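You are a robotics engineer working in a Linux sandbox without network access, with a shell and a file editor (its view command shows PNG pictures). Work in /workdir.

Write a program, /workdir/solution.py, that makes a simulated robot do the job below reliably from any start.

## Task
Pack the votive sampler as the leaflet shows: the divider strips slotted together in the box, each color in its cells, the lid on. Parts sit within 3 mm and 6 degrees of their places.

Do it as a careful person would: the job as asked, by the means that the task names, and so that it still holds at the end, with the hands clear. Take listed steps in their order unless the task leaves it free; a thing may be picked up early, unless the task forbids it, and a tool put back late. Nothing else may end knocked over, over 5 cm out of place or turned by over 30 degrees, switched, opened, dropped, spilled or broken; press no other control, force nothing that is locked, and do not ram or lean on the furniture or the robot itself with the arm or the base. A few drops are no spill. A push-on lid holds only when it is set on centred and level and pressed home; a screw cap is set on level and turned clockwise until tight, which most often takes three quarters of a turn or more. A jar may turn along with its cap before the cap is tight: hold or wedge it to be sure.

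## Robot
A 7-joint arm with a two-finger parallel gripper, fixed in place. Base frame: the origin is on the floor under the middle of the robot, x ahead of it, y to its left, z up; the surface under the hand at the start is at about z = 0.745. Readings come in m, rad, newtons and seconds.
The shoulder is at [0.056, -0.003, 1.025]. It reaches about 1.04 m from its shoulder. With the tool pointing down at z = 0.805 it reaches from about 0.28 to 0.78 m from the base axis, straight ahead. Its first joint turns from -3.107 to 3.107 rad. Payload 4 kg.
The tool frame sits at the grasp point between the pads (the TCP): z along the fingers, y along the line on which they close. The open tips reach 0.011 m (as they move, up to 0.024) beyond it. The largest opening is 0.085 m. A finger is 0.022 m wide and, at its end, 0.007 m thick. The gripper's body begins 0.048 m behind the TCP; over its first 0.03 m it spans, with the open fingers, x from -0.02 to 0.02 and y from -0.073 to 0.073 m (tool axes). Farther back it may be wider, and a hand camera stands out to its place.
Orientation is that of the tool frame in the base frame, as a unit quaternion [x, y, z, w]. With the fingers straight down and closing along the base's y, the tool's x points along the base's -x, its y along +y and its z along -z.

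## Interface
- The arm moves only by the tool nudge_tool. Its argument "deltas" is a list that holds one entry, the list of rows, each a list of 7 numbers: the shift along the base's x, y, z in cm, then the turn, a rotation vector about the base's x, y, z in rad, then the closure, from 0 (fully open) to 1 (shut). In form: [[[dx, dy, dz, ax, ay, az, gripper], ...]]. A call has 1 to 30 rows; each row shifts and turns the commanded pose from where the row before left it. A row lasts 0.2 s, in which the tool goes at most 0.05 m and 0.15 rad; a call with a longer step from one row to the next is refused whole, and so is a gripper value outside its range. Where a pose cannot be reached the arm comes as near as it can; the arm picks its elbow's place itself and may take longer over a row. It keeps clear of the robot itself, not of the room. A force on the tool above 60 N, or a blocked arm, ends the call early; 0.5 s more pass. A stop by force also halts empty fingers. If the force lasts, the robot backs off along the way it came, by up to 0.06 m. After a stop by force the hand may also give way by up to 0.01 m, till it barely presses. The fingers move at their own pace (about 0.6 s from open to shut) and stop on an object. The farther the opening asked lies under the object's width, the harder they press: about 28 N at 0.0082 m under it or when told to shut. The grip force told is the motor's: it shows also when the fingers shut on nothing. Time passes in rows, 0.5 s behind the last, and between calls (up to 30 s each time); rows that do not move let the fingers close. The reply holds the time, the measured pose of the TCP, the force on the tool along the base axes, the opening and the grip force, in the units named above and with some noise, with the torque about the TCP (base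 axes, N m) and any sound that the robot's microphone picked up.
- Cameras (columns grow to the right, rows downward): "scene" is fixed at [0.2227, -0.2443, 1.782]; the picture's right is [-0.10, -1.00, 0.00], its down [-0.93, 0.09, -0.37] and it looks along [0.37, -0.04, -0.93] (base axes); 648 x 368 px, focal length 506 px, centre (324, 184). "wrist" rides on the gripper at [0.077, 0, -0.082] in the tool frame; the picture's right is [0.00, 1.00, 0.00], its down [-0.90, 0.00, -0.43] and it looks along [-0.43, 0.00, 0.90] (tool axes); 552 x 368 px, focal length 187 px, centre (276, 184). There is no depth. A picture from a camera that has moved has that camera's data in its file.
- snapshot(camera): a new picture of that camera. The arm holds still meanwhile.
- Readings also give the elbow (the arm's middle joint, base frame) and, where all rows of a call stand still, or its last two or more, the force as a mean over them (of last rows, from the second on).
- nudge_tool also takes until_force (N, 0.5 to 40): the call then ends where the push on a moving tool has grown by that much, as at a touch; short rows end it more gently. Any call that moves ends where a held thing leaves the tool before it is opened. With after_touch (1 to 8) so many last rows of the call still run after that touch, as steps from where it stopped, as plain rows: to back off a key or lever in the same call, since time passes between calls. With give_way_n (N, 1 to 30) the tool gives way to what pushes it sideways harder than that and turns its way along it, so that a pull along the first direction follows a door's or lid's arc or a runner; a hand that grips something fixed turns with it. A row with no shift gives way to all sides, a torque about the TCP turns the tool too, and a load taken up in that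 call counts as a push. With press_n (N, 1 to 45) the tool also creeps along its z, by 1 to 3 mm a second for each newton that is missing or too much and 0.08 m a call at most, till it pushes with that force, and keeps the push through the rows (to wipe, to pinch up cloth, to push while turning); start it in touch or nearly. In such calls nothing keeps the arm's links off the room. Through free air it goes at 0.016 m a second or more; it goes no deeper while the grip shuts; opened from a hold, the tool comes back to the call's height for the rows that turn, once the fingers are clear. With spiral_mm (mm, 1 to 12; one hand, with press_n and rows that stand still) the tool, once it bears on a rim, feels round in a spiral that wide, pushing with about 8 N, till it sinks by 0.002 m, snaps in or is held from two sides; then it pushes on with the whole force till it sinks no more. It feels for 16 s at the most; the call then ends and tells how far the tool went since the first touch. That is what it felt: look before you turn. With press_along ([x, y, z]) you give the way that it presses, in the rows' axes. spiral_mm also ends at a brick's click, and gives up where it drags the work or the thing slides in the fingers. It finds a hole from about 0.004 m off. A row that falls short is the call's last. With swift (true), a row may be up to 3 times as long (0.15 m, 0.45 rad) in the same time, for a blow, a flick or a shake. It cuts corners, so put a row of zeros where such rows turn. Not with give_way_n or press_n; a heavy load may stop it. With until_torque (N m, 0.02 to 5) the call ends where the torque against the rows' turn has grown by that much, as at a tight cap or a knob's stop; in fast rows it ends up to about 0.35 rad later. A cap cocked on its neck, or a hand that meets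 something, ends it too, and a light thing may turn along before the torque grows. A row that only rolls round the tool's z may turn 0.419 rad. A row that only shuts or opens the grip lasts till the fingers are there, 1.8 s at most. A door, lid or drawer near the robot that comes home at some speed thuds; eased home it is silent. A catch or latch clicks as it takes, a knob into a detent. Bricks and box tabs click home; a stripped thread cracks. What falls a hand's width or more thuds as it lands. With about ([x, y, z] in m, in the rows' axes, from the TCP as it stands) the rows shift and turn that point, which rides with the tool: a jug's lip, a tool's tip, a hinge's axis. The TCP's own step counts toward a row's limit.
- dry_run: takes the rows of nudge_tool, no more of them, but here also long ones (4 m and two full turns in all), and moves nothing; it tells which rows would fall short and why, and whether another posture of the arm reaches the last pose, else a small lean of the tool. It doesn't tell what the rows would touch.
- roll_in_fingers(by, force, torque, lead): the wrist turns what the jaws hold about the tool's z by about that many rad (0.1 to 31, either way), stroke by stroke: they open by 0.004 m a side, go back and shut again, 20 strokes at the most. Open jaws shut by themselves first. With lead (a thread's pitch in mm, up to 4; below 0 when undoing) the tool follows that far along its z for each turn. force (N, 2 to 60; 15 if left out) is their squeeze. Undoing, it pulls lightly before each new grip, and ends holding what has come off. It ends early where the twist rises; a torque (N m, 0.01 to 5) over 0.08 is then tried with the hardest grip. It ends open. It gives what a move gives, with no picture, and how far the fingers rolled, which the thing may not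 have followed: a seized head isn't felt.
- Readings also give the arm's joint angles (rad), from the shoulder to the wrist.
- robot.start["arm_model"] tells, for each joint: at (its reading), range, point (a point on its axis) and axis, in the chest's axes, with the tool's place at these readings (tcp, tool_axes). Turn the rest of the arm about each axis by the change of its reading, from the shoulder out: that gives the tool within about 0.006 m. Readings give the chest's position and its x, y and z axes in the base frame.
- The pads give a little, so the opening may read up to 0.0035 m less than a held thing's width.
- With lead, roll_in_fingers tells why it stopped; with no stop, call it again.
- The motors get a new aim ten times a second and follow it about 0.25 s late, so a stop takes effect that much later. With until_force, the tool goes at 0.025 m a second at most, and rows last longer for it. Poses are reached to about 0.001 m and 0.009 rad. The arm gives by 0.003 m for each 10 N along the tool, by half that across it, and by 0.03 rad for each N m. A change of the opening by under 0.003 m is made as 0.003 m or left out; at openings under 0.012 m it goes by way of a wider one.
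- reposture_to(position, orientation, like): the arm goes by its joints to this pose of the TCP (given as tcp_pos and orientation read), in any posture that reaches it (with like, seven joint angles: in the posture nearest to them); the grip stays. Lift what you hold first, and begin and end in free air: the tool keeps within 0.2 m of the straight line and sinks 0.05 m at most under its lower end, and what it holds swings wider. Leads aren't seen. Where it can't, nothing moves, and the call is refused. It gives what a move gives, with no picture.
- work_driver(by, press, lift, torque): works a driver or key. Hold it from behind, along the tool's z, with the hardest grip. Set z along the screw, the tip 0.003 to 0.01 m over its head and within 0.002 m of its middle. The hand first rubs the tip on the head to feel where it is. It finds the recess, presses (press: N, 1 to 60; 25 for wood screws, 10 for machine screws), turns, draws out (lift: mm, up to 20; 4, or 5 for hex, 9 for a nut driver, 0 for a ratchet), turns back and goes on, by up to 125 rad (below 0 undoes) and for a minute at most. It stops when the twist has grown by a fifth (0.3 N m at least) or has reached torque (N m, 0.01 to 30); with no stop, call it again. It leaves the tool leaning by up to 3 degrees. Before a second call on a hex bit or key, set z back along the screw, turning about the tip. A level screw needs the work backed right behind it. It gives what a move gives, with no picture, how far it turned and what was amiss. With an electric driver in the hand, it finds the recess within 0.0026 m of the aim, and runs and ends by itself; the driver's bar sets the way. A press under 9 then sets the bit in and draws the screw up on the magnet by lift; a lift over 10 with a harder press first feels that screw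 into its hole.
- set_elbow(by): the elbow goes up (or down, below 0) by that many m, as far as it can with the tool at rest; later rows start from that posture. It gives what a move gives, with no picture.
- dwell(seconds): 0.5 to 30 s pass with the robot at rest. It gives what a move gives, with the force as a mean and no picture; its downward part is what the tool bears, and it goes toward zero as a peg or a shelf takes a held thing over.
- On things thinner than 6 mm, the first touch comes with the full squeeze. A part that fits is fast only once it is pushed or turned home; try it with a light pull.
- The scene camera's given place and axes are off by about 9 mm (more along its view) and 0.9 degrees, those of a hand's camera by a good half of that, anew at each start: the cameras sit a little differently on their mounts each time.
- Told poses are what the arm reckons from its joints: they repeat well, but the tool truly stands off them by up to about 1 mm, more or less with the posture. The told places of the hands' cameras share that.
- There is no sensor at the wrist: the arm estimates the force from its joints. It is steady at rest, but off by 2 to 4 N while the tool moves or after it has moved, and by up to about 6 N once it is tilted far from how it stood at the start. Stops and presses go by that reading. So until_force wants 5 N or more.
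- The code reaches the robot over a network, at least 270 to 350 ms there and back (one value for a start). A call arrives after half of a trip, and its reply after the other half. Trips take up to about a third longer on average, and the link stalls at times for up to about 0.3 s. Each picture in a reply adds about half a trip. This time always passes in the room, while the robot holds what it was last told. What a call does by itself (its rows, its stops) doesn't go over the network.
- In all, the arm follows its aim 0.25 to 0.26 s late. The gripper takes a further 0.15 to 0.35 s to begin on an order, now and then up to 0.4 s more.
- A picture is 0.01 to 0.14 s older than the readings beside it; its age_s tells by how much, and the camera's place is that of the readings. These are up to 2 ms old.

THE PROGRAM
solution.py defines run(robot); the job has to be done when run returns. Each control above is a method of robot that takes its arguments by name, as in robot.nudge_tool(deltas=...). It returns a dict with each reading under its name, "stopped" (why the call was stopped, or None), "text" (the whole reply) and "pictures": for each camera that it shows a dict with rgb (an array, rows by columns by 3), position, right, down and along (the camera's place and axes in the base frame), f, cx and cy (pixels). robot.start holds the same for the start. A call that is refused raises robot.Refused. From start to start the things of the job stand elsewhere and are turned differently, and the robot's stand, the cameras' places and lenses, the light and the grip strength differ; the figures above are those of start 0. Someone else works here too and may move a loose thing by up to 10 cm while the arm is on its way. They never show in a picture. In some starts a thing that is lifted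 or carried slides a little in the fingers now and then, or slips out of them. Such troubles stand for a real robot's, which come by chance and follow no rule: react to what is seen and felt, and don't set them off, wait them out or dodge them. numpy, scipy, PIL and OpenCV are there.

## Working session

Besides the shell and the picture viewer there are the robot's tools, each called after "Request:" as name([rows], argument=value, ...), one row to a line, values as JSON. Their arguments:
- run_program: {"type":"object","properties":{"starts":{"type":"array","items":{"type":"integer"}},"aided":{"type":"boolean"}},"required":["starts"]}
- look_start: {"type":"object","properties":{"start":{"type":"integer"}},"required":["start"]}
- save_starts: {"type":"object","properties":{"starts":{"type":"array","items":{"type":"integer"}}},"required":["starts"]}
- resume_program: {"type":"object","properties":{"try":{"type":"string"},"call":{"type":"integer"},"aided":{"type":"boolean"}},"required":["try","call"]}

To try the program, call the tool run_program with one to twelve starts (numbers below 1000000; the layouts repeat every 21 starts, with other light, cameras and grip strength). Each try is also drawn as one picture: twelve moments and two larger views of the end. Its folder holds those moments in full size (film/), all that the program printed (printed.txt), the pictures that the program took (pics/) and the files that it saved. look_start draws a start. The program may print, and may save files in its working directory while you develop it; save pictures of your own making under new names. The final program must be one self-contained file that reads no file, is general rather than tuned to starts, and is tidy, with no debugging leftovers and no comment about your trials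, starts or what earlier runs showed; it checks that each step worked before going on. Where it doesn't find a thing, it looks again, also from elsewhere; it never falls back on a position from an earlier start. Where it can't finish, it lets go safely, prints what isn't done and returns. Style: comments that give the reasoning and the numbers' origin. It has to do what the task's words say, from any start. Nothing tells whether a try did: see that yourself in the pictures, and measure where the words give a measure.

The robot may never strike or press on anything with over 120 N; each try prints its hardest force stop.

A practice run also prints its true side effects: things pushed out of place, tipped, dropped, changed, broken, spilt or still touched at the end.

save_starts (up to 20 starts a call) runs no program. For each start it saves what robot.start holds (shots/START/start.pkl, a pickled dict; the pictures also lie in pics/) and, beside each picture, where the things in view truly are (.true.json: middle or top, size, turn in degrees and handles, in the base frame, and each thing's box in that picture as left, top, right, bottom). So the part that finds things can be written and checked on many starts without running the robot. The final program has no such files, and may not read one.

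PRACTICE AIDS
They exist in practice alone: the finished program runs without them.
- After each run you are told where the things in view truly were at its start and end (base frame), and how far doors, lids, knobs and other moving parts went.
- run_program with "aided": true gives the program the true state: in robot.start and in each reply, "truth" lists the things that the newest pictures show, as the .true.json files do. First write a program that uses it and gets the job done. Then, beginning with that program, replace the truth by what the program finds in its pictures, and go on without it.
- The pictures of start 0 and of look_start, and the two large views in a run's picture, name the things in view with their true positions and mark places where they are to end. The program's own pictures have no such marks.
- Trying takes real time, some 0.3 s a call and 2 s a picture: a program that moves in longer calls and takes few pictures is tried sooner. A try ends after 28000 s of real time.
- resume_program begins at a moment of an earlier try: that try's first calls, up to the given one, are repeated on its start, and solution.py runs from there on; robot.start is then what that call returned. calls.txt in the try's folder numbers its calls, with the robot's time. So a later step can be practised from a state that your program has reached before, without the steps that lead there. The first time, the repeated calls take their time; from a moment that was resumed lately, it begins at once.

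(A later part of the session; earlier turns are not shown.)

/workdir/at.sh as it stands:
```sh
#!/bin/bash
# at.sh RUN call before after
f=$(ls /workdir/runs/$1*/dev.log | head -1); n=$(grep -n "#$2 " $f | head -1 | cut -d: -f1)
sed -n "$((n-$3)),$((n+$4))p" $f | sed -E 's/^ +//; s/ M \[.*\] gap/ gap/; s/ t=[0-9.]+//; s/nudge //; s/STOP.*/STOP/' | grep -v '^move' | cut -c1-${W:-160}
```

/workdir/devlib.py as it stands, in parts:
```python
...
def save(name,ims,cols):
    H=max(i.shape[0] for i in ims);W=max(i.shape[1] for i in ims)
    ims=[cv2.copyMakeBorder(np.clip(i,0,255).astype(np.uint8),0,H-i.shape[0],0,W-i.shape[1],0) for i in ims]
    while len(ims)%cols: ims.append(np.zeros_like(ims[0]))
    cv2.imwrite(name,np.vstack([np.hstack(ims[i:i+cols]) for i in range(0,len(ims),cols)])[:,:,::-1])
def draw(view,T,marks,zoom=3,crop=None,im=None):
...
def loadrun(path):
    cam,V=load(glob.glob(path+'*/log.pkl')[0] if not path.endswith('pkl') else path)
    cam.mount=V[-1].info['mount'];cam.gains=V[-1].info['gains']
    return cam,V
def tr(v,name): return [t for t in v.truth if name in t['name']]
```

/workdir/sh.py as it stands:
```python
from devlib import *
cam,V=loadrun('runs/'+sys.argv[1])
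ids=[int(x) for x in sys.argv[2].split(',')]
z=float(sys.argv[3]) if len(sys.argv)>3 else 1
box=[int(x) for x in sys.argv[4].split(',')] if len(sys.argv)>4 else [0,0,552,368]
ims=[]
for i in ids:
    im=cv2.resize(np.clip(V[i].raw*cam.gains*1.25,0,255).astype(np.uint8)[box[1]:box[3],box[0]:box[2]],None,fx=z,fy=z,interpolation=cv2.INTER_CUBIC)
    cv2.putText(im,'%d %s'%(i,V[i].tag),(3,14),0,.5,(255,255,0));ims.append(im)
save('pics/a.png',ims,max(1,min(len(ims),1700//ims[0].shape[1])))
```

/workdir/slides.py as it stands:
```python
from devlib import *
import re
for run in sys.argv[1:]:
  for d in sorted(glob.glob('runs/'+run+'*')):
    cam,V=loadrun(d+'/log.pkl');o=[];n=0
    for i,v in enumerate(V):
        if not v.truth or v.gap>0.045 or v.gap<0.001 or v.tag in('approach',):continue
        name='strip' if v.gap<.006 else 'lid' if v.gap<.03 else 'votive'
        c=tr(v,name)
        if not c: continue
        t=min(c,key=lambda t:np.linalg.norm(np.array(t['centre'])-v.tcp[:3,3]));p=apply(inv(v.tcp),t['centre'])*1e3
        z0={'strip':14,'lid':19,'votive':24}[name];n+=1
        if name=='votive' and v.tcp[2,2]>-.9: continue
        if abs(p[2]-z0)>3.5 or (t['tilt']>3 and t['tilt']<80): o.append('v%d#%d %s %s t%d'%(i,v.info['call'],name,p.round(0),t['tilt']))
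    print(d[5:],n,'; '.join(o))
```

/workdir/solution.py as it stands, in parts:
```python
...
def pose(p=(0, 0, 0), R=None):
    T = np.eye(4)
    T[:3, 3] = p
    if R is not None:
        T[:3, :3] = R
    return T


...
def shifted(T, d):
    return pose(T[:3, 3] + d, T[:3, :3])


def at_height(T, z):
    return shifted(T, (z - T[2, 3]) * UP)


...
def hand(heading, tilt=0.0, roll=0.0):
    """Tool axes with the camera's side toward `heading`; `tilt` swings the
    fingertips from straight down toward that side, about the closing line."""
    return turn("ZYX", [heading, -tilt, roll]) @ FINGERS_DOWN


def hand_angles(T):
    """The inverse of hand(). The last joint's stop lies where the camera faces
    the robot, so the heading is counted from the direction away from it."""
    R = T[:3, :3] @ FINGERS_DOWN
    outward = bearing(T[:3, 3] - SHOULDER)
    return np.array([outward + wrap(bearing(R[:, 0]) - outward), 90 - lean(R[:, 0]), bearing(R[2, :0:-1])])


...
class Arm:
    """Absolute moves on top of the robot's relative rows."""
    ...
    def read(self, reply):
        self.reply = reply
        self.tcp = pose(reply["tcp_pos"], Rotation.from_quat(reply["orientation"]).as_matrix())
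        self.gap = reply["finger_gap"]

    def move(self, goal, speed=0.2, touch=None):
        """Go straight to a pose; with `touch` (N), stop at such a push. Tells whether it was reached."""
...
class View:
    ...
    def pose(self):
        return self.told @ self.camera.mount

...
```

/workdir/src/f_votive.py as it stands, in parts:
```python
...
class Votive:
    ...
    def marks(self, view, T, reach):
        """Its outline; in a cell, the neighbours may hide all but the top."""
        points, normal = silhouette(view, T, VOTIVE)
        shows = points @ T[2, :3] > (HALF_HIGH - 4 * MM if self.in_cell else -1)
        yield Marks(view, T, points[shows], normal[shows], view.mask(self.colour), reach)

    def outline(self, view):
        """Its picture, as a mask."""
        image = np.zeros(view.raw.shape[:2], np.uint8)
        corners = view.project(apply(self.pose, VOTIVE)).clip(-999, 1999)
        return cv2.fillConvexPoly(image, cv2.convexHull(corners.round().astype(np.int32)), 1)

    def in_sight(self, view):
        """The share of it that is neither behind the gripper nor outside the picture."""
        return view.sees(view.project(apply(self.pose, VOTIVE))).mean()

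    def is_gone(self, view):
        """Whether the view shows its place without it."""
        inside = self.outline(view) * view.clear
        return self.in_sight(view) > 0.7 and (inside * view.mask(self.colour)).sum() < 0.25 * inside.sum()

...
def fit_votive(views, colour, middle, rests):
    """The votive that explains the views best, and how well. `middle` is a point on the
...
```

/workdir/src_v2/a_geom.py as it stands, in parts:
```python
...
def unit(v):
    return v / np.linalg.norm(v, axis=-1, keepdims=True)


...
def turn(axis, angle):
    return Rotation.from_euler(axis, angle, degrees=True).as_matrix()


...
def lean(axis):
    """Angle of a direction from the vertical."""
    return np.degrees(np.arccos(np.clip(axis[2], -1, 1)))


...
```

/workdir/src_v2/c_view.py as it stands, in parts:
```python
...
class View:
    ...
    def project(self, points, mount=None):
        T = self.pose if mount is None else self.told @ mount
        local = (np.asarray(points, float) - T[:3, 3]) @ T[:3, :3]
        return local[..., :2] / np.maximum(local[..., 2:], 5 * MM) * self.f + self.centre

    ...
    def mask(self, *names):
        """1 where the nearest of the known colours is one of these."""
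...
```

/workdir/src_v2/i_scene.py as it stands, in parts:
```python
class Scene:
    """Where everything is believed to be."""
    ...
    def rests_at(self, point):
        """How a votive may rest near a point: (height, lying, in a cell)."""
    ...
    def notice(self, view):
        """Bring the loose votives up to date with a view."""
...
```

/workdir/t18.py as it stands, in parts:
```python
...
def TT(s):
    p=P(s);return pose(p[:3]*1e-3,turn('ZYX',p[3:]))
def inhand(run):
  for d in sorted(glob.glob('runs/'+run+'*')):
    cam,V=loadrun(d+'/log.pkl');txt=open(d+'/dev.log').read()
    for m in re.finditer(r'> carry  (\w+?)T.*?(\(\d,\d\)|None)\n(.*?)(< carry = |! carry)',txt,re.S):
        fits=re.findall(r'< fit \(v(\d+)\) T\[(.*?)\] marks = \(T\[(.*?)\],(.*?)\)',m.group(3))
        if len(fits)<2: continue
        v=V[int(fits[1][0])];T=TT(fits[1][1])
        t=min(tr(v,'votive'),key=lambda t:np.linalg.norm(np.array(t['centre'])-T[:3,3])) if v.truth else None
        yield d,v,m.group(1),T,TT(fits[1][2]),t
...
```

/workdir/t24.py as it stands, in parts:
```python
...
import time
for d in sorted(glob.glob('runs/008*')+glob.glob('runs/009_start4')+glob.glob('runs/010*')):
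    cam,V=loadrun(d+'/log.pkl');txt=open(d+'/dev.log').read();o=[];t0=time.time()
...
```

```bash
cd /workdir && cat src/[a-j]*.py > solution.py && cat >> solution.py <<'E'
def run(robot):
    arm=Arm(robot)
    def P(s,o): print(s,'t %.1f'%o['time'],np.round(o['tcp_pos'],3),np.round(hand_angles(arm.tcp)),np.degrees(o['joint angles']).round(),np.round(o['elbow'],2),o['stopped'],o['wrist_force'])
    P('start',robot.start)
    arm.move(at_height(arm.aim,0.95));P('up',arm.reply)
    N=pose([0.52,-0.16,1.0],hand(-19,35))
    arm.move(pose(N[:3,3],arm.aim[:3,:3]));P('mid',arm.reply)
    try:
        o=robot.reposture_to(position=N[:3,3].tolist(),orientation=Rotation.from_matrix(N[:3,:3]).as_quat().tolist(),like=[0.33,0,0,1.9,0,0.5,0]);arm.read(o);arm.aim=arm.tcp;P('re',o);print(o['text'][-400:])
    except robot.Refused as e: print('refused',e)
    arm.move(shifted(arm.aim,[0,0,-0.02]));P('down',arm.reply)
    arm.move(pose([0.6,-0.2,0.9],hand(120,0)));P('a',arm.reply)
    arm.move(pose([0.6,0.2,0.9],hand(0,0)));P('b',arm.reply)
    o=robot.set_elbow(by=0.3);arm.read(o);P('elbow',o);print(o['text'][-300:])
E
```

```text
(no output)
```

Request:
resume_program(try="012_start13", call=450, aided=true)

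```text
start 13: the program ran to its end; ended at 807 s after 7 calls; force stops 0; side effects: none; picture: runs/013_start13/film.png
truly, at the start (base frame, m): brown divider strip middle [0.665, -0.278, 0.768], turned 0.0 degrees; white divider strip middle [0.665, -0.311, 0.768], turned 0.0 degrees; brown divider strip middle [0.665, -0.344, 0.768], turned 0.0 degrees; white divider strip middle [0.665, -0.377, 0.768], turned 0.0 degrees; pink votive middle [0.661, 0.123, 0.779], turned -54.0 degrees; pink votive middle [0.665, 0.05, 0.779], turned -90.0 degrees; pink votive middle [0.438, 0.163, 0.77], turned -141.0 degrees; green votive middle [0.479, 0.05, 0.765], turned 82.0 degrees; green votive middle [0.787, -0.085, 0.779], turned -90.0 degrees; green votive middle [0.702, 0.219, 0.779], turned 105.0 degrees; purple votive middle [0.47, -0.156, 0.77], turned 12.0 degrees; purple votive middle [0.789, -0.176, 0.779], turned 132.0 degrees; purple votive middle [0.791, 0.035, 0.779], turned 103.0 degrees; window lid middle [0.637, -0.579, 0.794], turned 45.0 degrees; sampler box middle [0.63, -0.16, 0.771], turned -90.0 degrees
truly, at the end (base frame, m): brown divider strip middle [0.655, -0.161, 0.772], turned 90.0 degrees; white divider strip middle [0.629, -0.136, 0.772], turned 0.0 degrees; brown divider strip middle [0.605, -0.161, 0.772], turned 90.0 degrees; white divider strip middle [0.63, -0.186, 0.772], turned 0.0 degrees; pink votive middle [0.679, -0.111, 0.783], turned -107.0 degrees; pink votive middle [0.631, -0.16, 0.783], turned -135.0 degrees; pink votive middle [0.58, -0.21, 0.783], turned 144.0 degrees; green votive middle [0.581, -0.11, 0.783], turned 14.0 degrees; green votive middle [0.68, -0.161, 0.783], turned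 -134.0 degrees; green votive middle [0.63, -0.211, 0.783], turned 44.0 degrees; purple votive middle [0.581, -0.16, 0.783], turned -16.0 degrees; purple votive middle [0.681, -0.211, 0.783], turned 96.0 degrees; purple votive middle [0.63, -0.109, 0.783], turned 63.0 degrees; window lid middle [0.637, -0.579, 0.794], turned 45.0 degrees; sampler box middle [0.63, -0.16, 0.771], turned -90.0 degrees; sampler packing board middle [0.675, -0.16, 0.754], turned -90.0 degrees
start t 779.9 [ 0.642 -0.144  0.889] [-51.   5.  -0.] [  19.   80.  109.   72.   94. -106. -175.] [0.46 0.12 1.09] None [0.8, 1.8, 0.9]
up t 780.9 [ 0.642 -0.143  0.898] [-50.   5.  -0.] [  19.   79.  109.   71.   94. -107. -175.] [0.46 0.12 1.1 ] None [-0.2, 2.0, 0.5]
mid t 782.6 [ 0.52  -0.159  1.   ] [-50.   5.   0.] [  25.   62.  109.   87.  117. -103. -159.] [0.4  0.15 1.22] None [0.3, 4.0, 0.3]
re t 795.3 [ 0.52 -0.16  1.  ] [-19.  35.  -0.] [ -2.   8.  19. 120. -11.  19.  11.] [ 0.12 -0.01  1.44] None [-0.6, 1.6, 0.5]
time: 795.3
tcp_pos: [0.5195, -0.1602, 1.0002]
orientation: [0.941, -0.157, 0.296, 0.05]
wrist_force: [-0.6, 1.6, 0.5]
wrist_torque: [0.05, -0.39, -0.05]
finger_gap: 0.0851
gripper_force: 0.0
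joint angles: [-0.042, 0.134, 0.337, 2.086, -0.194, 0.325, 0.195]
elbow: [0.118, -0.008, 1.4418]
chest position: [-0.0001, -0.0001, 1.0248]
chest axes: [[1.0, 0.0, 0.0], [0.0, 1.0, 0.0], [0.0, 0.0, 1.0]]
down t 796.4 [ 0.52 -0.16  0.98] [-19.  35.  -0.] [ -5.  10.  17. 122. -15.  15.  15.] [ 0.13 -0.01  1.44] None [1.1, 2.3, 0.6]
a t 801.8 [ 0.602 -0.2    0.901] [120.   0.   0.] [-30.  45. -20.  69.  15.  69. 130.] [ 0.31 -0.16  1.32] None [0.5, 2.8, 0.4]
b t 805.6 [0.6   0.199 0.899] [-0. -0. -0.] [ 24.  43.   8.  70.  -6.  67. -16.] [0.32 0.11 1.33] None [1.1, 1.2, -0.2]
elbow t 806.8 [0.6   0.199 0.899] [0. 0. 0.] [ 24.  43.   8.  71.  -6.  67. -16.] [0.32 0.11 1.33] None [-0.1, 1.9, 1.7]
.05]
finger_gap: 0.0851
gripper_force: 0.1
joint angles: [0.424, 0.749, 0.143, 1.232, -0.106, 1.169, -0.274]
elbow: [0.324, 0.1132, 1.3328]
out of reach, approached as far as the arm can: row 1
chest position: [-0.0001, -0.0001, 1.0248]
chest axes: [[1.0, 0.0, 0.0], [0.0, 1.0, 0.0], [0.0, 0.0, 1.0]]
```

```bash
cd /workdir && W=150 ./at.sh 012_start10 238 14 12 | sed -E 's/J \[.*\]//'; echo ......; W=150 ./at.sh 012_start10 491 14 40 | sed -E 's/J \[.*\]//'
```

```text
#232 look v39 carry
< fit (v39) T[629.0 -160.3 787.8|-0.3 0.0 0.0] box_marks = (T[629.0 -160.0 787.8|-0.3 0.0 0.0],0.9855)
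< fit (v39) T[629.0 -110.5 839.4|-39.2 0.0 0.1] marks = (T[629.3 -110.1 838.9|-39.2 0.0 0.1],0.9796)
< fit (v39) T[629.0 -110.5 839.4|-39.2 0.0 0.1] marks = (T[629.7 -110.4 839.5|-39.2 1.3 0.1],1)
#233 1  H[630.1 -109.9 858.7|-39.2 -0.1 0.2] F [-0.1  0.   0.3] gap 42.1 31.6  
> lower  H[629.6 -110.1 811.1|-39.2 -0.1 0.2] touch=7
#234 5 7 H[629.6 -109.8 810.5|-39.2 -0.1 0.3] F [ 0.  -0.1 -0.3] gap 42.1 31.0  
< lower = -0.0006062
#235 2  H[629.5 -110.0 811.0|-39.2 -0.1 0.3] F [ 0.  -0.1  0.2] gap 49.2 0.0  
#236 4  H[629.4 -109.9 851.7|-39.2 0.0 0.3] F [ 0.6  0.  -1.5] gap 49.7 0.0  
#237 2  H[629.4 -110.0 851.5|-39.2 0.0 0.3] F [ 0.6  0.  -1.5] gap 85.1 0.1  
#238 look v40 carry
< fit (v40) T[629.0 -160.0 787.8|-0.3 0.0 0.0] box_marks = (T[628.8 -159.9 787.8|-0.3 0.0 0.0],0.9808)
< fit (v40) T[629.1 -109.9 781.4|-0.3 0.0 0.0] marks = (T[629.4 -111.0 781.4|-0.3 0.0 0.0],0.9583)
< carry = purpleT[629.4 -111.0 781.4|-0.3 0.0 0.0]
> fill  (1,1)
! fill Retry('no pink votive was found')
> let_go 
#239 2  H[629.4 -110.0 851.4|-39.2 0.0 0.3] F [ 0.6  0.  -1.4] gap 85.1 0.0  
#240 4  H[630.1 -109.4 891.1|-39.2 0.0 0.3] F [-1.2 -1.  -0.2] gap 85.1 0.1  
> survey  wide=False
#241 1  H[629.2 -109.7 907.5|-39.2 0.0 0.3] F [-1.5 -0.1 -1.2] gap 85.1 0.0  
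......
#484 1  H[608.7 -528.8 876.8|-40.9 14.9 0.2] F [0.7 1.1 1.1] gap 45.3 0.0  
#485 1  H[609.0 -528.4 878.3|-40.9 14.9 0.2] F [1.1 0.8 0.8] gap 45.3 0.1  
#486 look v94 approach
< fit (v94) T[611.7 -531.3 814.8|-10.9 0.0 0.2] lid_marks = (T[611.9 -531.2 814.8|-10.9 0.0 0.2],0.9434)
> take  H[608.8 -528.8 842.6|-40.9 14.9 0.1] 0.022 [[ 0.6755 -0.6254 0.7545] [ 0.6783 -0.6111 0.7546] [ 0.6811 -0.5967 0.7546] [ 0.6838 -0.58
#487 4 10 H[608.3 -529.1 842.3|-40.9 14.9 0.2] F [-0.5  1.7  0.4] gap 45.3 0.0  
#488 2  H[608.6 -528.7 842.5|-40.9 14.9 0.2] F [0.2 2.2 0.9] gap 22.8 31.3  
#489 2  H[609.5 -528.8 857.8|-40.9 14.9 0.2] F [ 0.5  0.6 -1.7] gap 22.8 31.4  
#490 3  H[609.3 -528.8 932.3|-40.9 14.8 0.1] F [-0.7 -0.2 -0.5] gap 22.8 31.7  
#491 13  H[619.6 -265.0 932.9|-33.7 15.1 -0.3] F [ 0.8  2.2 -0.2] gap 0.0 23.1  STOP
! close_box Retry('it slipped out of the fingers')
> let_go 
#492 2  H[619.6 -264.6 932.8|-33.6 15.1 -0.4] F [ 0.3  1.2 -0.7] gap 9.9 0.1  
#493 4  H[619.6 -264.2 973.2|-33.6 15.1 -0.4] F [-0.1  0.6 -0.2] gap 9.9 0.2  
> survey  wide=False
#494 1  H[619.6 -264.4 972.7|-33.6 15.1 -0.4] F [-0.2  0.7 -0.3] gap 9.9 0.2  
#495 2  H[619.6 -264.4 972.8|-33.6 15.1 -0.4] F [-0.1  0.6 -0.1] gap 0.0 25.6  
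#496 6  H[567.8 -160.8 977.4|0.1 25.0 0.1] F [0.2 0.9 0.5] gap 0.0 25.6  
#497 look v95 overview
< fit (v95) T[628.3 -160.4 787.8|-0.3 0.0 0.0] box_marks = (T[628.8 -160.2 787.8|-0.5 0.0 0.0],0.7133)
< find_lid v95  = T[596.6 -320.7 831.0|-5.2 -0.0 12.5]
#498 8  H[566.3 -461.0 976.9|-0.0 25.0 0.6] F [0.2 0.6 0. ] gap 0.0 26.1  
#499 look v96 overview
< find_lid v96  = None
#500 14  H[568.6 90.1 977.3|-0.1 25.0 -0.1] F [ 0.6  0.9 -0.9] gap 0.0 25.5  
#501 look v97 overview
< find_lid v97  = None
> close_box 
> measure_lid 
#502 2  H[568.7 89.5 977.4|-0.2 25.0 0.2] F [ 0.9  0.5 -1.8] gap 85.1 0.0  
#503 15  H[593.7 -341.1 932.5|93.1 5.1 0.1] F [-0.9  0.4  0.5] gap 85.1 0.1  
#504 1  H[595.1 -340.6 932.9|93.0 4.9 0.1] F [-1.2 -0.1  0.2] gap 85.1 0.1  
#505 look v98 look_at
#506 2  H[595.1 -340.7 932.8|93.0 4.9 0.1] F [-1.2 -0.2  0.2] gap 85.1 0.2  
#507 30  H[613.4 -310.3 932.0|-146.7 4.8 -0.1] F [-1.3  0.3  0.3] gap 85.1 0.0  
#508 1  H[613.4 -310.1 933.0|-154.8 4.8 0.1] F [-1.7 -0.1  0.8] gap 85.1 0.0  
#509 look v99 look_at
< find_lid v99  = T[596.2 -320.9 830.3|-5.3 -0.2 12.2]
< fit (v98,v99) T[596.2 -320.9 830.3|-5.3 -0.2 12.2] lid_marks = (T[596.3 -320.8 830.4|-5.3 -0.2 12.1],0.905)
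< measure_lid = False
#510 2  H[613.6 -309.8 933.1|-154.7 4.8 0.1] F [-2.1  0.5  0.5] gap 45.3 0.1  
```

```bash
cd /workdir && n=$(grep -n "> place_strip" runs/012_start12/dev.log | cut -d: -f1 | tr '\n' ' '); echo $n; python slides.py 012 2>&1 | tail -20; grep -n "#168 " runs/012_start12/dev.log | cut -c1-20; W=140 ./at.sh 012_start12 168 150 14 | sed -E 's/J \[.*\]//' | grep -v '^#[0-9]* [0-9]*  H'
```

```text
44 102 160 209 429
012_start10 17 v24#150 votive [-2.  1. 28.] t0; v47#267 votive [ 2. -0. 11.] t89; v101#520 lid [ 0.  0. 47.] t0; v102#522 lid [-0.  1. 47.] t1
012_start11 15 v71#386 lid [-2. -0. 47.] t0; v72#388 lid [-2.  1. 46.] t0
012_start12 24 v32#206 strip [-9.  0.  9.] t4; v33#209 strip [-9. -0.  9.] t3; v91#511 lid [-15.  -0.  47.] t0; v92#514 lid [-14.   0.  48.] t1
012_start13 16 v54#298 votive [ 1. -0. 10.] t89
012_start14 17 v81#443 lid [-4.  2. 48.] t4; v82#446 lid [-3.  2. 48.] t0
012_start9 21 v10#36 strip [-0.  0. 19.] t0; v11#39 strip [ 0.  0. 19.] t0; v66#355 votive [ 2. -1. 11.] t89; v93#502 lid [-6. -0. 47.] t0; v94#504 lid [-6. -0. 47.] t1
374:    #168 nudge 3
< take_strip = H[-11.4 0.0 -0.4|0.0 8.9 0.0]
#112 look v19 place_strip
< fit (v19) T[580.0 -259.5 787.4|-0.0 0.0 0.0] box_marks = (T[580.3 -259.5 787.4|-0.1 0.0 0.0],0.9846)
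< strip_end v19 T[598.1 -284.2 845.6|0.2 -0.1 -0.0] 1 = 0.001666
> lower  H[589.9 -284.5 782.8|-0.1 8.9 0.0] touch=10
#115 7 10 H[591.2 -284.8 808.2|-0.1 8.9 -0.1] F [-0.6  0.8  0.5] gap 2.8 23.8  STOP
< lower = 0.0254
#116 look v20 place_strip
< strip_end v20 T[580.3 -284.5 785.4|-0.1 0.0 0.0] -1 = None
> level_strip  H[-9.8 0.0 -0.1|0.0 8.9 0.0]
> lower  H[559.3 -224.6 804.8|44.9 8.9 0.0] touch=12
#123 4 12 H[559.0 -225.0 816.1|44.7 8.8 -0.1] F [-1.  -0.7 -0.3] gap 2.8 24.0  STOP
< lower = 0.0113
< level_strip = H[-9.7 0.0 -0.8|0.0 8.9 0.0]
#129 look v21 place_strip
< fit (v21) T[580.3 -259.5 787.4|-0.1 0.0 0.0] box_marks = (T[579.9 -259.4 787.4|-0.2 0.0 0.0],0.9308)
< strip_end v21 T[598.6 -284.0 845.2|0.2 0.1 -0.0] 1 = -4.466e-05
> lower  H[589.5 -284.5 782.1|-0.2 8.9 0.0] touch=10
#132 7 10 H[590.3 -285.3 808.3|-0.3 9.2 -0.1] F [-1.3  0.3  0.9] gap 2.8 24.1  STOP
< lower = 0.02617
#133 look v22 place_strip
< strip_end v22 T[579.8 -284.4 785.4|-0.2 0.0 0.0] -1 = None
> level_strip  H[-9.7 0.0 -0.8|0.0 8.9 0.0]
> lower  H[558.9 -224.5 804.1|44.8 8.9 0.0] touch=12
#139 4 12 H[558.7 -223.9 816.1|45.0 8.8 0.1] F [-2.2  0.4  1.1] gap 2.8 24.1  STOP
< lower = 0.01197
< level_strip = H[-9.7 0.0 -0.8|0.0 8.9 -0.0]
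#144 look v23 place_strip
< fit (v23) T[579.9 -259.4 787.4|-0.2 0.0 0.0] box_marks = (T[580.1 -259.5 787.4|-0.3 0.0 0.0],0.9385)
< strip_end v23 T[598.0 -285.0 845.3|-0.3 0.1 0.1] 1 = 0.0004764
> lower  H[589.2 -284.5 782.1|-0.3 8.9 -0.0] touch=10
#147 7 10 H[589.9 -284.4 808.3|-0.2 8.9 0.0] F [-1.8  2.1  1.5] gap 2.8 23.9  STOP
< lower = 0.02618
#148 look v24 place_strip
< strip_end v24 T[580.0 -284.5 785.4|-0.3 0.0 0.0] -1 = None
> level_strip  H[-9.3 0.0 -0.7|0.0 8.9 -0.0]
> lower  H[558.8 -224.8 804.1|44.7 8.9 -0.0] touch=12
#153 4 12 H[559.0 -224.7 816.0|44.7 9.0 -0.1] F [-1.7  0.2  2.3] gap 2.8 24.2  STOP
< lower = 0.01188
< level_strip = H[-9.2 0.0 -0.9|0.0 8.9 -0.0]
#159 look v25 place_strip
< fit (v25) T[580.1 -259.5 787.4|-0.3 0.0 0.0] box_marks = (T[579.8 -259.6 787.4|-0.4 0.0 0.0],0.9394)
< strip_end v25 T[597.4 -284.1 845.3|-0.3 0.0 0.1] 1 = -0.0004474
> lower  H[589.3 -284.7 782.0|-0.4 8.9 -0.0] touch=10
#161 7 10 H[589.9 -285.1 808.2|-0.3 9.3 0.0] F [-2.6  1.6  0.5] gap 2.8 24.4  STOP
< lower = 0.02621
#162 look v26 place_strip
< strip_end v26 T[579.6 -284.6 785.4|-0.4 0.0 0.0] -1 = None
> level_strip  H[-9.7 0.0 -0.9|0.0 8.9 -0.0]
> lower  H[558.9 -224.6 804.0|44.6 8.9 -0.0] touch=12
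#167 4 12 H[559.2 -225.0 816.0|44.4 9.2 -0.0] F [-1.6 -0.3  3. ] gap 2.8 24.1  STOP
< lower = 0.01201
< level_strip = H[-9.7 0.0 -0.9|0.0 8.9 0.0]
! place_strip Retry('the strip does not go in')
> let_go 
> lower  H[625.1 -476.5 752.8|-0.1 9.0 -0.5] touch=7
```

```bash
cd /workdir && python - <<'E'
from devlib import *
cam,V=loadrun('runs/012_start12')
for i in list(range(18,27))+[31,32,33,34]:
    v=V[i];b=tr(v,'sampler box')
    print(i,v.tag,(v.tcp[:3,3]*1e3).round(1),np.round(hand_angles(v.tcp),1),[(t['name'][0],(np.array(t['centre'])*1e3).round().astype(int).tolist(),t['yaw'],t['tilt']) for t in tr(v,'strip')+b])
E
W=140 ./at.sh 012_start12 209 22 14 | sed -E 's/J \[.*\]//'; python sh.py 012_start12 19,20,33,34 2 100,60,460,340
```

```text
18 look_at [ 554.2 -441.2  852.2] [-41.7  14.7   0.1] [('b', [605, -260, 772], 90.0, 0), ('w', [580, -235, 772], 0.0, 0), ('b', [555, -260, 772], 90.0, 0), ('w', [615, -477, 768], 0.0, 0), ('s', [580, -260, 771], -90.0, 0)]
19 place_strip [ 609.4 -284.2  847. ] [ 0.2  9.1 -0. ] [('b', [605, -260, 772], 90.0, 0), ('w', [580, -234, 772], 0.0, 0), ('b', [555, -260, 772], 90.0, 0), ('w', [599, -284, 833], 0.0, 0), ('s', [580, -260, 771], -90.0, 0)]
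20 place_strip [ 591.2 -284.8  808.2] [-0.1  8.9 -0.1] [('b', [605, -260, 772], 90.0, 1), ('w', [580, -235, 772], 0.0, 0), ('b', [555, -260, 772], 90.0, 0), ('w', [581, -285, 794], 0.0, 0), ('s', [580, -260, 771], -90.0, 0)]
21 place_strip [ 608.3 -284.   845.9] [ 0.2  8.8 -0. ] [('b', [604, -260, 772], 90.0, 0), ('w', [580, -234, 772], 0.0, 0), ('b', [555, -259, 772], 90.0, 0), ('w', [598, -284, 832], 0.0, 0), ('s', [580, -260, 771], -90.0, 0)]
22 place_strip [ 590.3 -285.3  808.3] [-0.3  9.2 -0.1] [('b', [605, -260, 772], 90.0, 0), ('w', [580, -234, 772], 0.0, 0), ('b', [555, -259, 772], 90.0, 0), ('w', [580, -285, 794], 0.0, 0), ('s', [580, -260, 771], -90.0, 0)]
23 place_strip [ 607.7 -285.1  846. ] [-0.4  8.8  0.1] [('b', [604, -260, 772], 90.0, 0), ('w', [580, -234, 772], 0.0, 0), ('b', [555, -259, 772], 90.0, 0), ('w', [598, -285, 832], 0.0, 0), ('s', [580, -260, 771], -90.0, 0)]
24 place_strip [ 589.9 -284.4  808.3] [-0.2  8.9  0. ] [('b', [604, -260, 772], 90.0, 1), ('w', [580, -234, 772], 0.0, 0), ('b', [555, -259, 772], 90.0, 0), ('w', [579, -284, 794], 0.0, 0), ('s', [580, -260, 771], -90.0, 0)]
25 place_strip [ 606.7 -284.2  845.9] [-0.4  8.9  0.1] [('b', [604, -260, 772], 90.0, 0), ('w', [580, -235, 772], 0.0, 0), ('b', [555, -259, 772], 90.0, 0), ('w', [596, -284, 832], 0.0, 0), ('s', [579, -260, 771], -90.0, 0)]
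26 place_strip [ 589.9 -285.1  808.2] [-0.3  9.3  0. ] [('b', [604, -260, 772], 90.0, 0), ('w', [580, -235, 772], 0.0, 0), ('b', [554, -260, 772], 90.0, 0), ('w', [579, -285, 794], 0.0, 0), ('s', [579, -260, 771], -90.0, 0)]
31 look_at [ 554.1 -439.1  852.6] [-41.6  15.    0.2] [('b', [604, -260, 772], 89.0, 0), ('w', [579, -235, 772], -1.0, 0), ('b', [554, -260, 772], 90.0, 0), ('w', [614, -476, 773], 0.0, 6), ('s', [579, -260, 771], -91.0, 0)]
32 place_strip [ 604.3 -285.1  847.7] [-0.6  5.8  0.3] [('b', [604, -260, 772], 89.0, 0), ('w', [579, -235, 772], -1.0, 0), ('b', [554, -260, 772], 90.0, 0), ('w', [596, -285, 838], -1.0, 4), ('s', [579, -260, 771], -91.0, 0)]
33 place_strip [ 585.8 -285.2  790.6] [-0.6  5.7  0.3] [('b', [603, -260, 772], 89.0, 1), ('w', [578, -235, 772], -1.0, 0), ('b', [553, -260, 772], 89.0, 0), ('w', [578, -285, 781], -1.0, 3), ('s', [578, -260, 771], -91.0, 0)]
34 look_at [ 565.1 -260.9  861. ] [-94.6  -4.7  -0.3] [('b', [603, -260, 772], 89.0, 0), ('w', [578, -235, 772], -1.0, 0), ('b', [553, -260, 772], 89.0, 0), ('w', [578, -285, 772], -1.0, 0), ('s', [578, -260, 771], -91.0, 0)]
> take  H[622.2 -474.8 783.2|-0.1 6.0 0.0] 0.003 [[ 0.5413 -0.4747 0.7534] [ 0.5518 -0.4747 0.7534] [ 0.5622 -0.4747 0.7534] [ 0.5726 -0.47
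#200 4 10 H[622.0 -475.5 783.2|-0.1 5.7 -0.1] F [0.7 0.5 2.5] gap 18.3 0.1  
#201 2  H[622.2 -476.6 783.5|-0.1 5.8 0.0] F [ 2.5 -2.   0.8] gap 2.8 24.1  
#202 2  H[622.4 -475.2 803.5|-0.1 5.8 0.2] F [-0.5  0.7 -2.9] gap 2.8 23.8  
< take_strip = H[-8.0 -0.0 1.3|-360.0 5.8 0.0]
#203 2  H[622.1 -474.4 848.0|-0.1 5.8 0.2] F [-0.5 -1.5 -0.5] gap 2.8 24.0  
#204 7  H[605.4 -285.7 849.1|-0.1 6.0 0.0] F [-0.2 -2.2  0. ] gap 2.8 24.0  
#205 1  H[604.3 -285.1 847.7|-0.6 5.8 0.3] F [-0.3 -1.8  0.5] gap 2.8 23.7  
#206 look v32 place_strip
< fit (v32) T[579.0 -259.8 787.4|-0.5 0.0 0.0] box_marks = (T[579.3 -259.6 787.4|-0.5 0.0 0.0],0.9635)
< strip_end v32 T[596.4 -285.0 845.6|-0.6 0.0 0.3] 1 = 0.001216
#207 1  H[585.9 -285.1 845.3|-0.6 5.8 0.3] F [ 0.4  0.6 -2.2] gap 2.8 23.8  
> lower  H[585.7 -284.6 783.5|-0.5 5.8 0.0] touch=10
#208 7 10 H[585.8 -285.2 790.6|-0.6 5.7 0.3] F [0.  1.4 0.5] gap 2.8 24.1  STOP
< lower = 0.0071
#209 look v33 place_strip
< strip_end v33 T[579.0 -284.5 785.4|-0.5 0.0 0.0] -1 = -0.002167
#210 2  H[585.9 -285.4 790.8|-0.6 5.8 0.3] F [0.  1.2 0.6] gap 14.9 0.0  
#211 4  H[585.7 -285.1 832.0|-0.7 5.8 0.2] F [-2.2  0.1 -2.5] gap 14.9 0.0  
> strip_sits  white T[0.0 -25.0 -2.0|0.0 0.0 0.0]
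#212 2  H[585.7 -285.0 831.5|-0.6 5.8 0.3] F [-2.3  0.1 -2.7] gap 85.3 0.0  
#213 14  H[565.1 -260.9 861.0|-94.6 -4.7 -0.3] F [0.  1.  0.3] gap 85.3 0.1  
#214 look v34 look_at
< fit (v34) T[579.3 -259.6 787.4|-0.5 0.0 0.0] box_marks = (T[578.2 -260.2 787.4|-0.8 0.0 0.0],0.985)
< fit (v34) T[577.8 -285.2 785.4|-0.8 0.0 0.0] f = (T[577.9 -284.8 785.4|-0.7 0.0 0.0],1)
< strip_sits = True
> fill  (0,0)
> inspect  pinkT[661.0 -47.6 777.0|0.0 0.0 0.0]
```

View /workdir/pics/a.png

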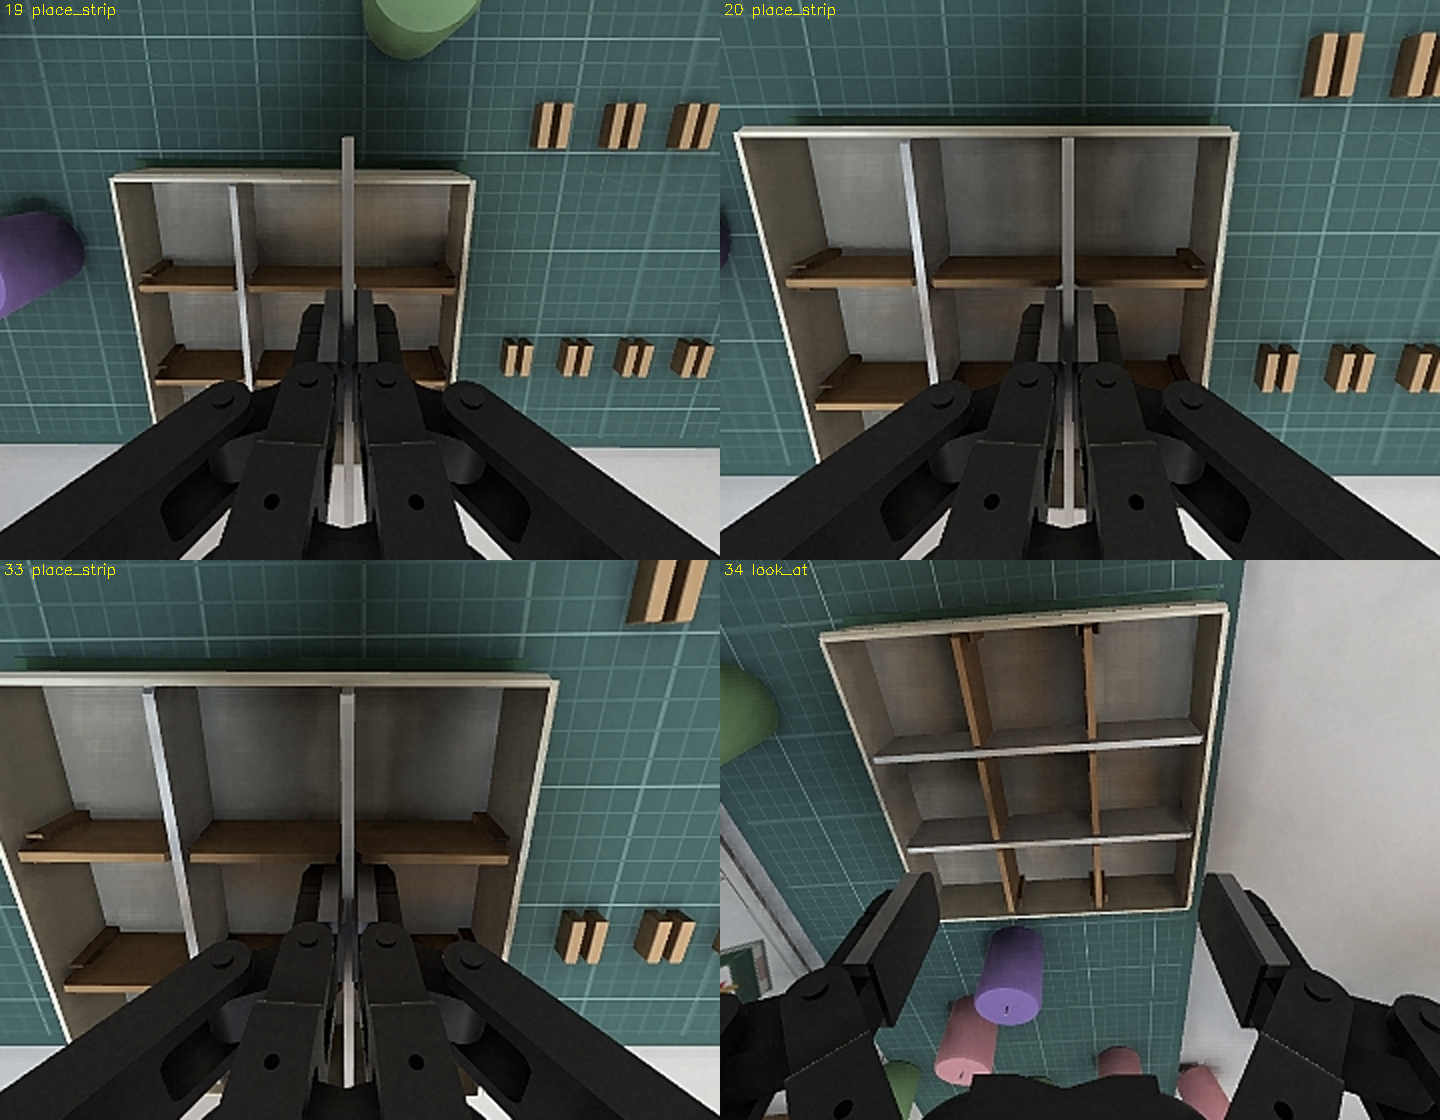

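```bash
cd /workdir && grep -n "overview" runs/012_start10/dev.log | cut -c1-50 | tr '\n' ' '; python sh.py 012_start10 0,1,2,41,43,44 1
```

```text
5:  #3 look v0 overview 10:  #6 look v1 overview 13:  #8 look v2 overview 522:  #244 look v41 overview 527:  #246 look v42 overview 531:  #248 look v43 overview 881:  #413 look v74 overview 886:  #415 look v75 overview 890:  #417 look v76 overview 904:  #423 look v77 overview 909:  #425 look v78 overview 913:  #427 look v79 overview 917:  #429 look v80 overview 921:  #431 look v81 overview 925:  #433 look v82 overview 929:  #435 look v83 overview 933:  #437 look v84 overview 1065:  #497 look v95 overview 1070:  #499 look v96 overview 1074:  #501 look v97 overview 
```

View /workdir/pics/a.png

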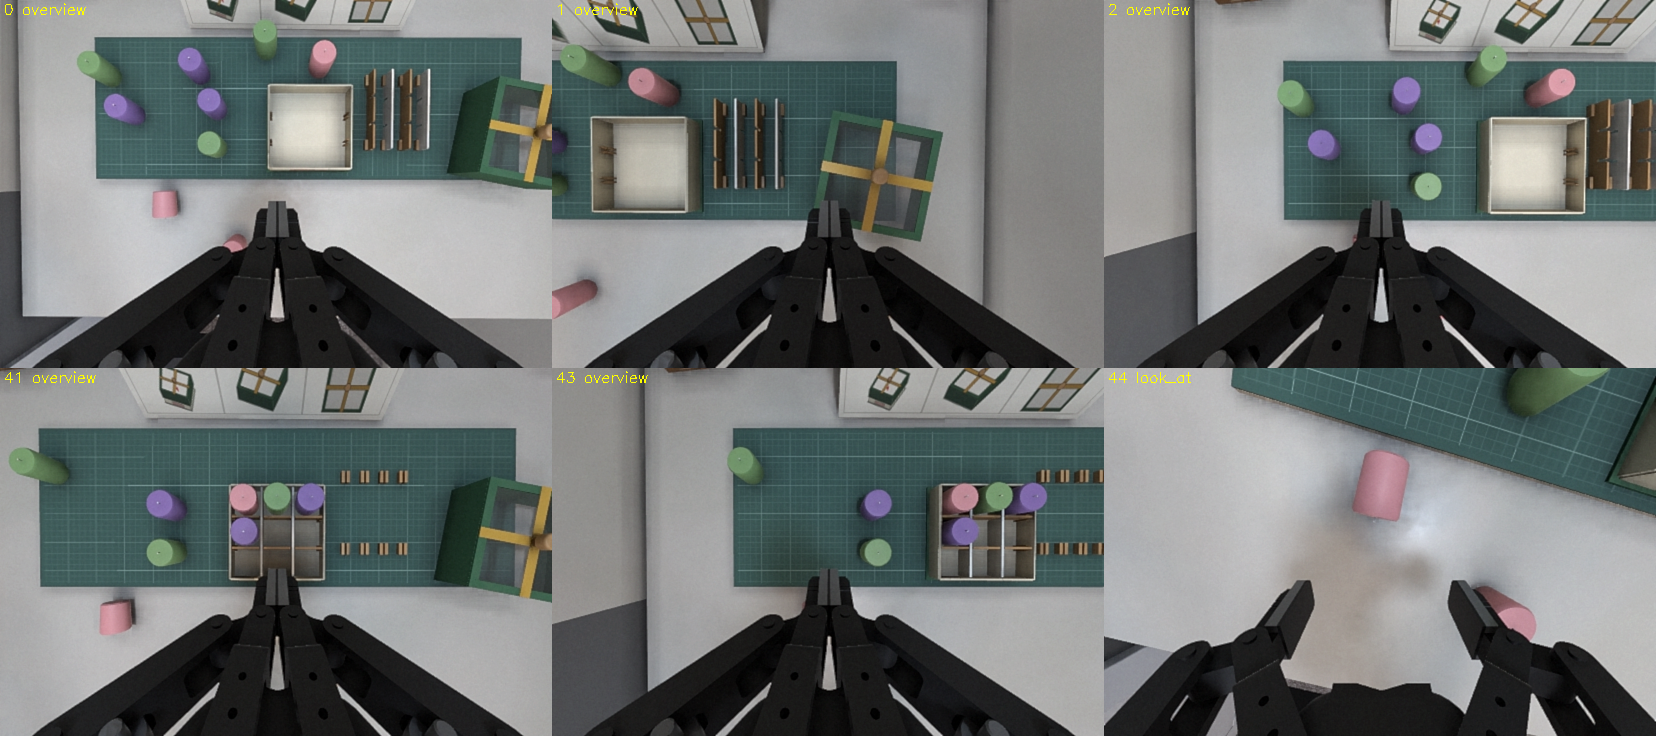

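```bash
cd /workdir && cat > t26.py <<'E'
from devlib import *
import re
from t18 import TT
for d in sorted(glob.glob('runs/012*')+glob.glob('runs/010*')+glob.glob('runs/008*')):
    cam,V=loadrun(d+'/log.pkl');txt=open(d+'/dev.log').read()
    box=TT(re.search(r'< calibrate .*= T\[(.*?)\]',txt)[1])
    sc=Scene(V[:3],box);o=[]
    for v in V[:3]:
        sc.notice(v);o.append(len(sc.votives))
    T={t['name']+str(t['centre']):t for v in V[:9] for t in tr(v,'votive')}.values()
    miss=[(t['name'][:3],t['centre'],t['tilt']) for t in T if not any(np.linalg.norm(v.middle-t['centre'])<.02 for v in sc.votives)]
    print(d,o,miss)
cam,V=loadrun('runs/012_start10')
box=TT(re.search(r'< calibrate .*= T\[(.*?)\]',open('runs/012_start10/dev.log').read())[1]);sc=Scene(V[:3],box)
m=np.array([.487,.116,.765]);v,sh=fit_votive([V[0]],'pink',m,sc.rests_at(m));print(v.middle,v.lying,sh)
save('pics/a.png',[draw(V[0],v.pose,list(v.marks(V[0],v.pose,2)),8,400),cv2.resize(V[0].mask('pink')[180:230,140:190,None].repeat(3,2)*255,None,fx=8,fy=8)],2)
E
python t26.py 2>&1 | tail -22
```

```text
runs/008_start0 [9, 9, 9] []
runs/008_start1 [8, 9, 9] []
runs/008_start2 [8, 9, 9] []
runs/008_start3 [9, 9, 9] []
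runs/010_start10 [8, 8, 8] [('pin', [0.405, -0.021, 0.77], 0)]
runs/010_start5 [9, 9, 9] [('vot', [0.88, -0.11, 0.878], 0)]
runs/010_start6 [8, 9, 9] []
runs/010_start7 [8, 9, 9] []
runs/010_start8 [5, 5, 8] [('pin', [0.392, 0.402, 0.77], 0)]
runs/010_start9 [8, 9, 9] []
runs/012_start10 [8, 8, 8] [('pin', [0.405, -0.021, 0.77], 0)]
runs/012_start11 [9, 9, 9] []
runs/012_start12 [8, 8, 8] [('pur', [0.38, 0.006, 0.77], 0)]
runs/012_start13 [9, 9, 9] []
runs/012_start14 [9, 9, 9] []
runs/012_start9 [8, 9, 9] []
[0.487  0.1158 0.7652] True 0.95
```

```bash
cd /workdir && cat > t27.py <<'E'
from devlib import *
cam,V=loadrun('runs/012_start10')
v=Votive('pink',pose([.487,.1158,.7652],turn('ZY',[187,88.6])))
for i,w in enumerate(V[:41]):
    if v.is_gone(w): print(i,w.tag,w.project(v.middle),v.in_sight(w),np.linalg.norm(w.eye-v.middle),lean(unit(w.eye-v.middle)))
E
python t27.py
```

```text
36 look_at [285.9363 343.0992] 0.8055555555555556 0.24227730834140912 41.28122908740994
```

```bash
cd /workdir && python - <<'E'
from devlib import *
cam,V=loadrun('runs/012_start10')
w=V[36];v=Votive('pink',pose([.487,.1158,.7652],turn('ZY',[187,88.6])))
im=np.clip(w.rgb*1.3,0,255);im[...,2]+=80*(1-w.clear);im[...,1]+=60*v.outline(w)
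save('pics/a.png',[cv2.resize(im,None,fx=2,fy=2)],1)
E
```

```text
(no output)
```

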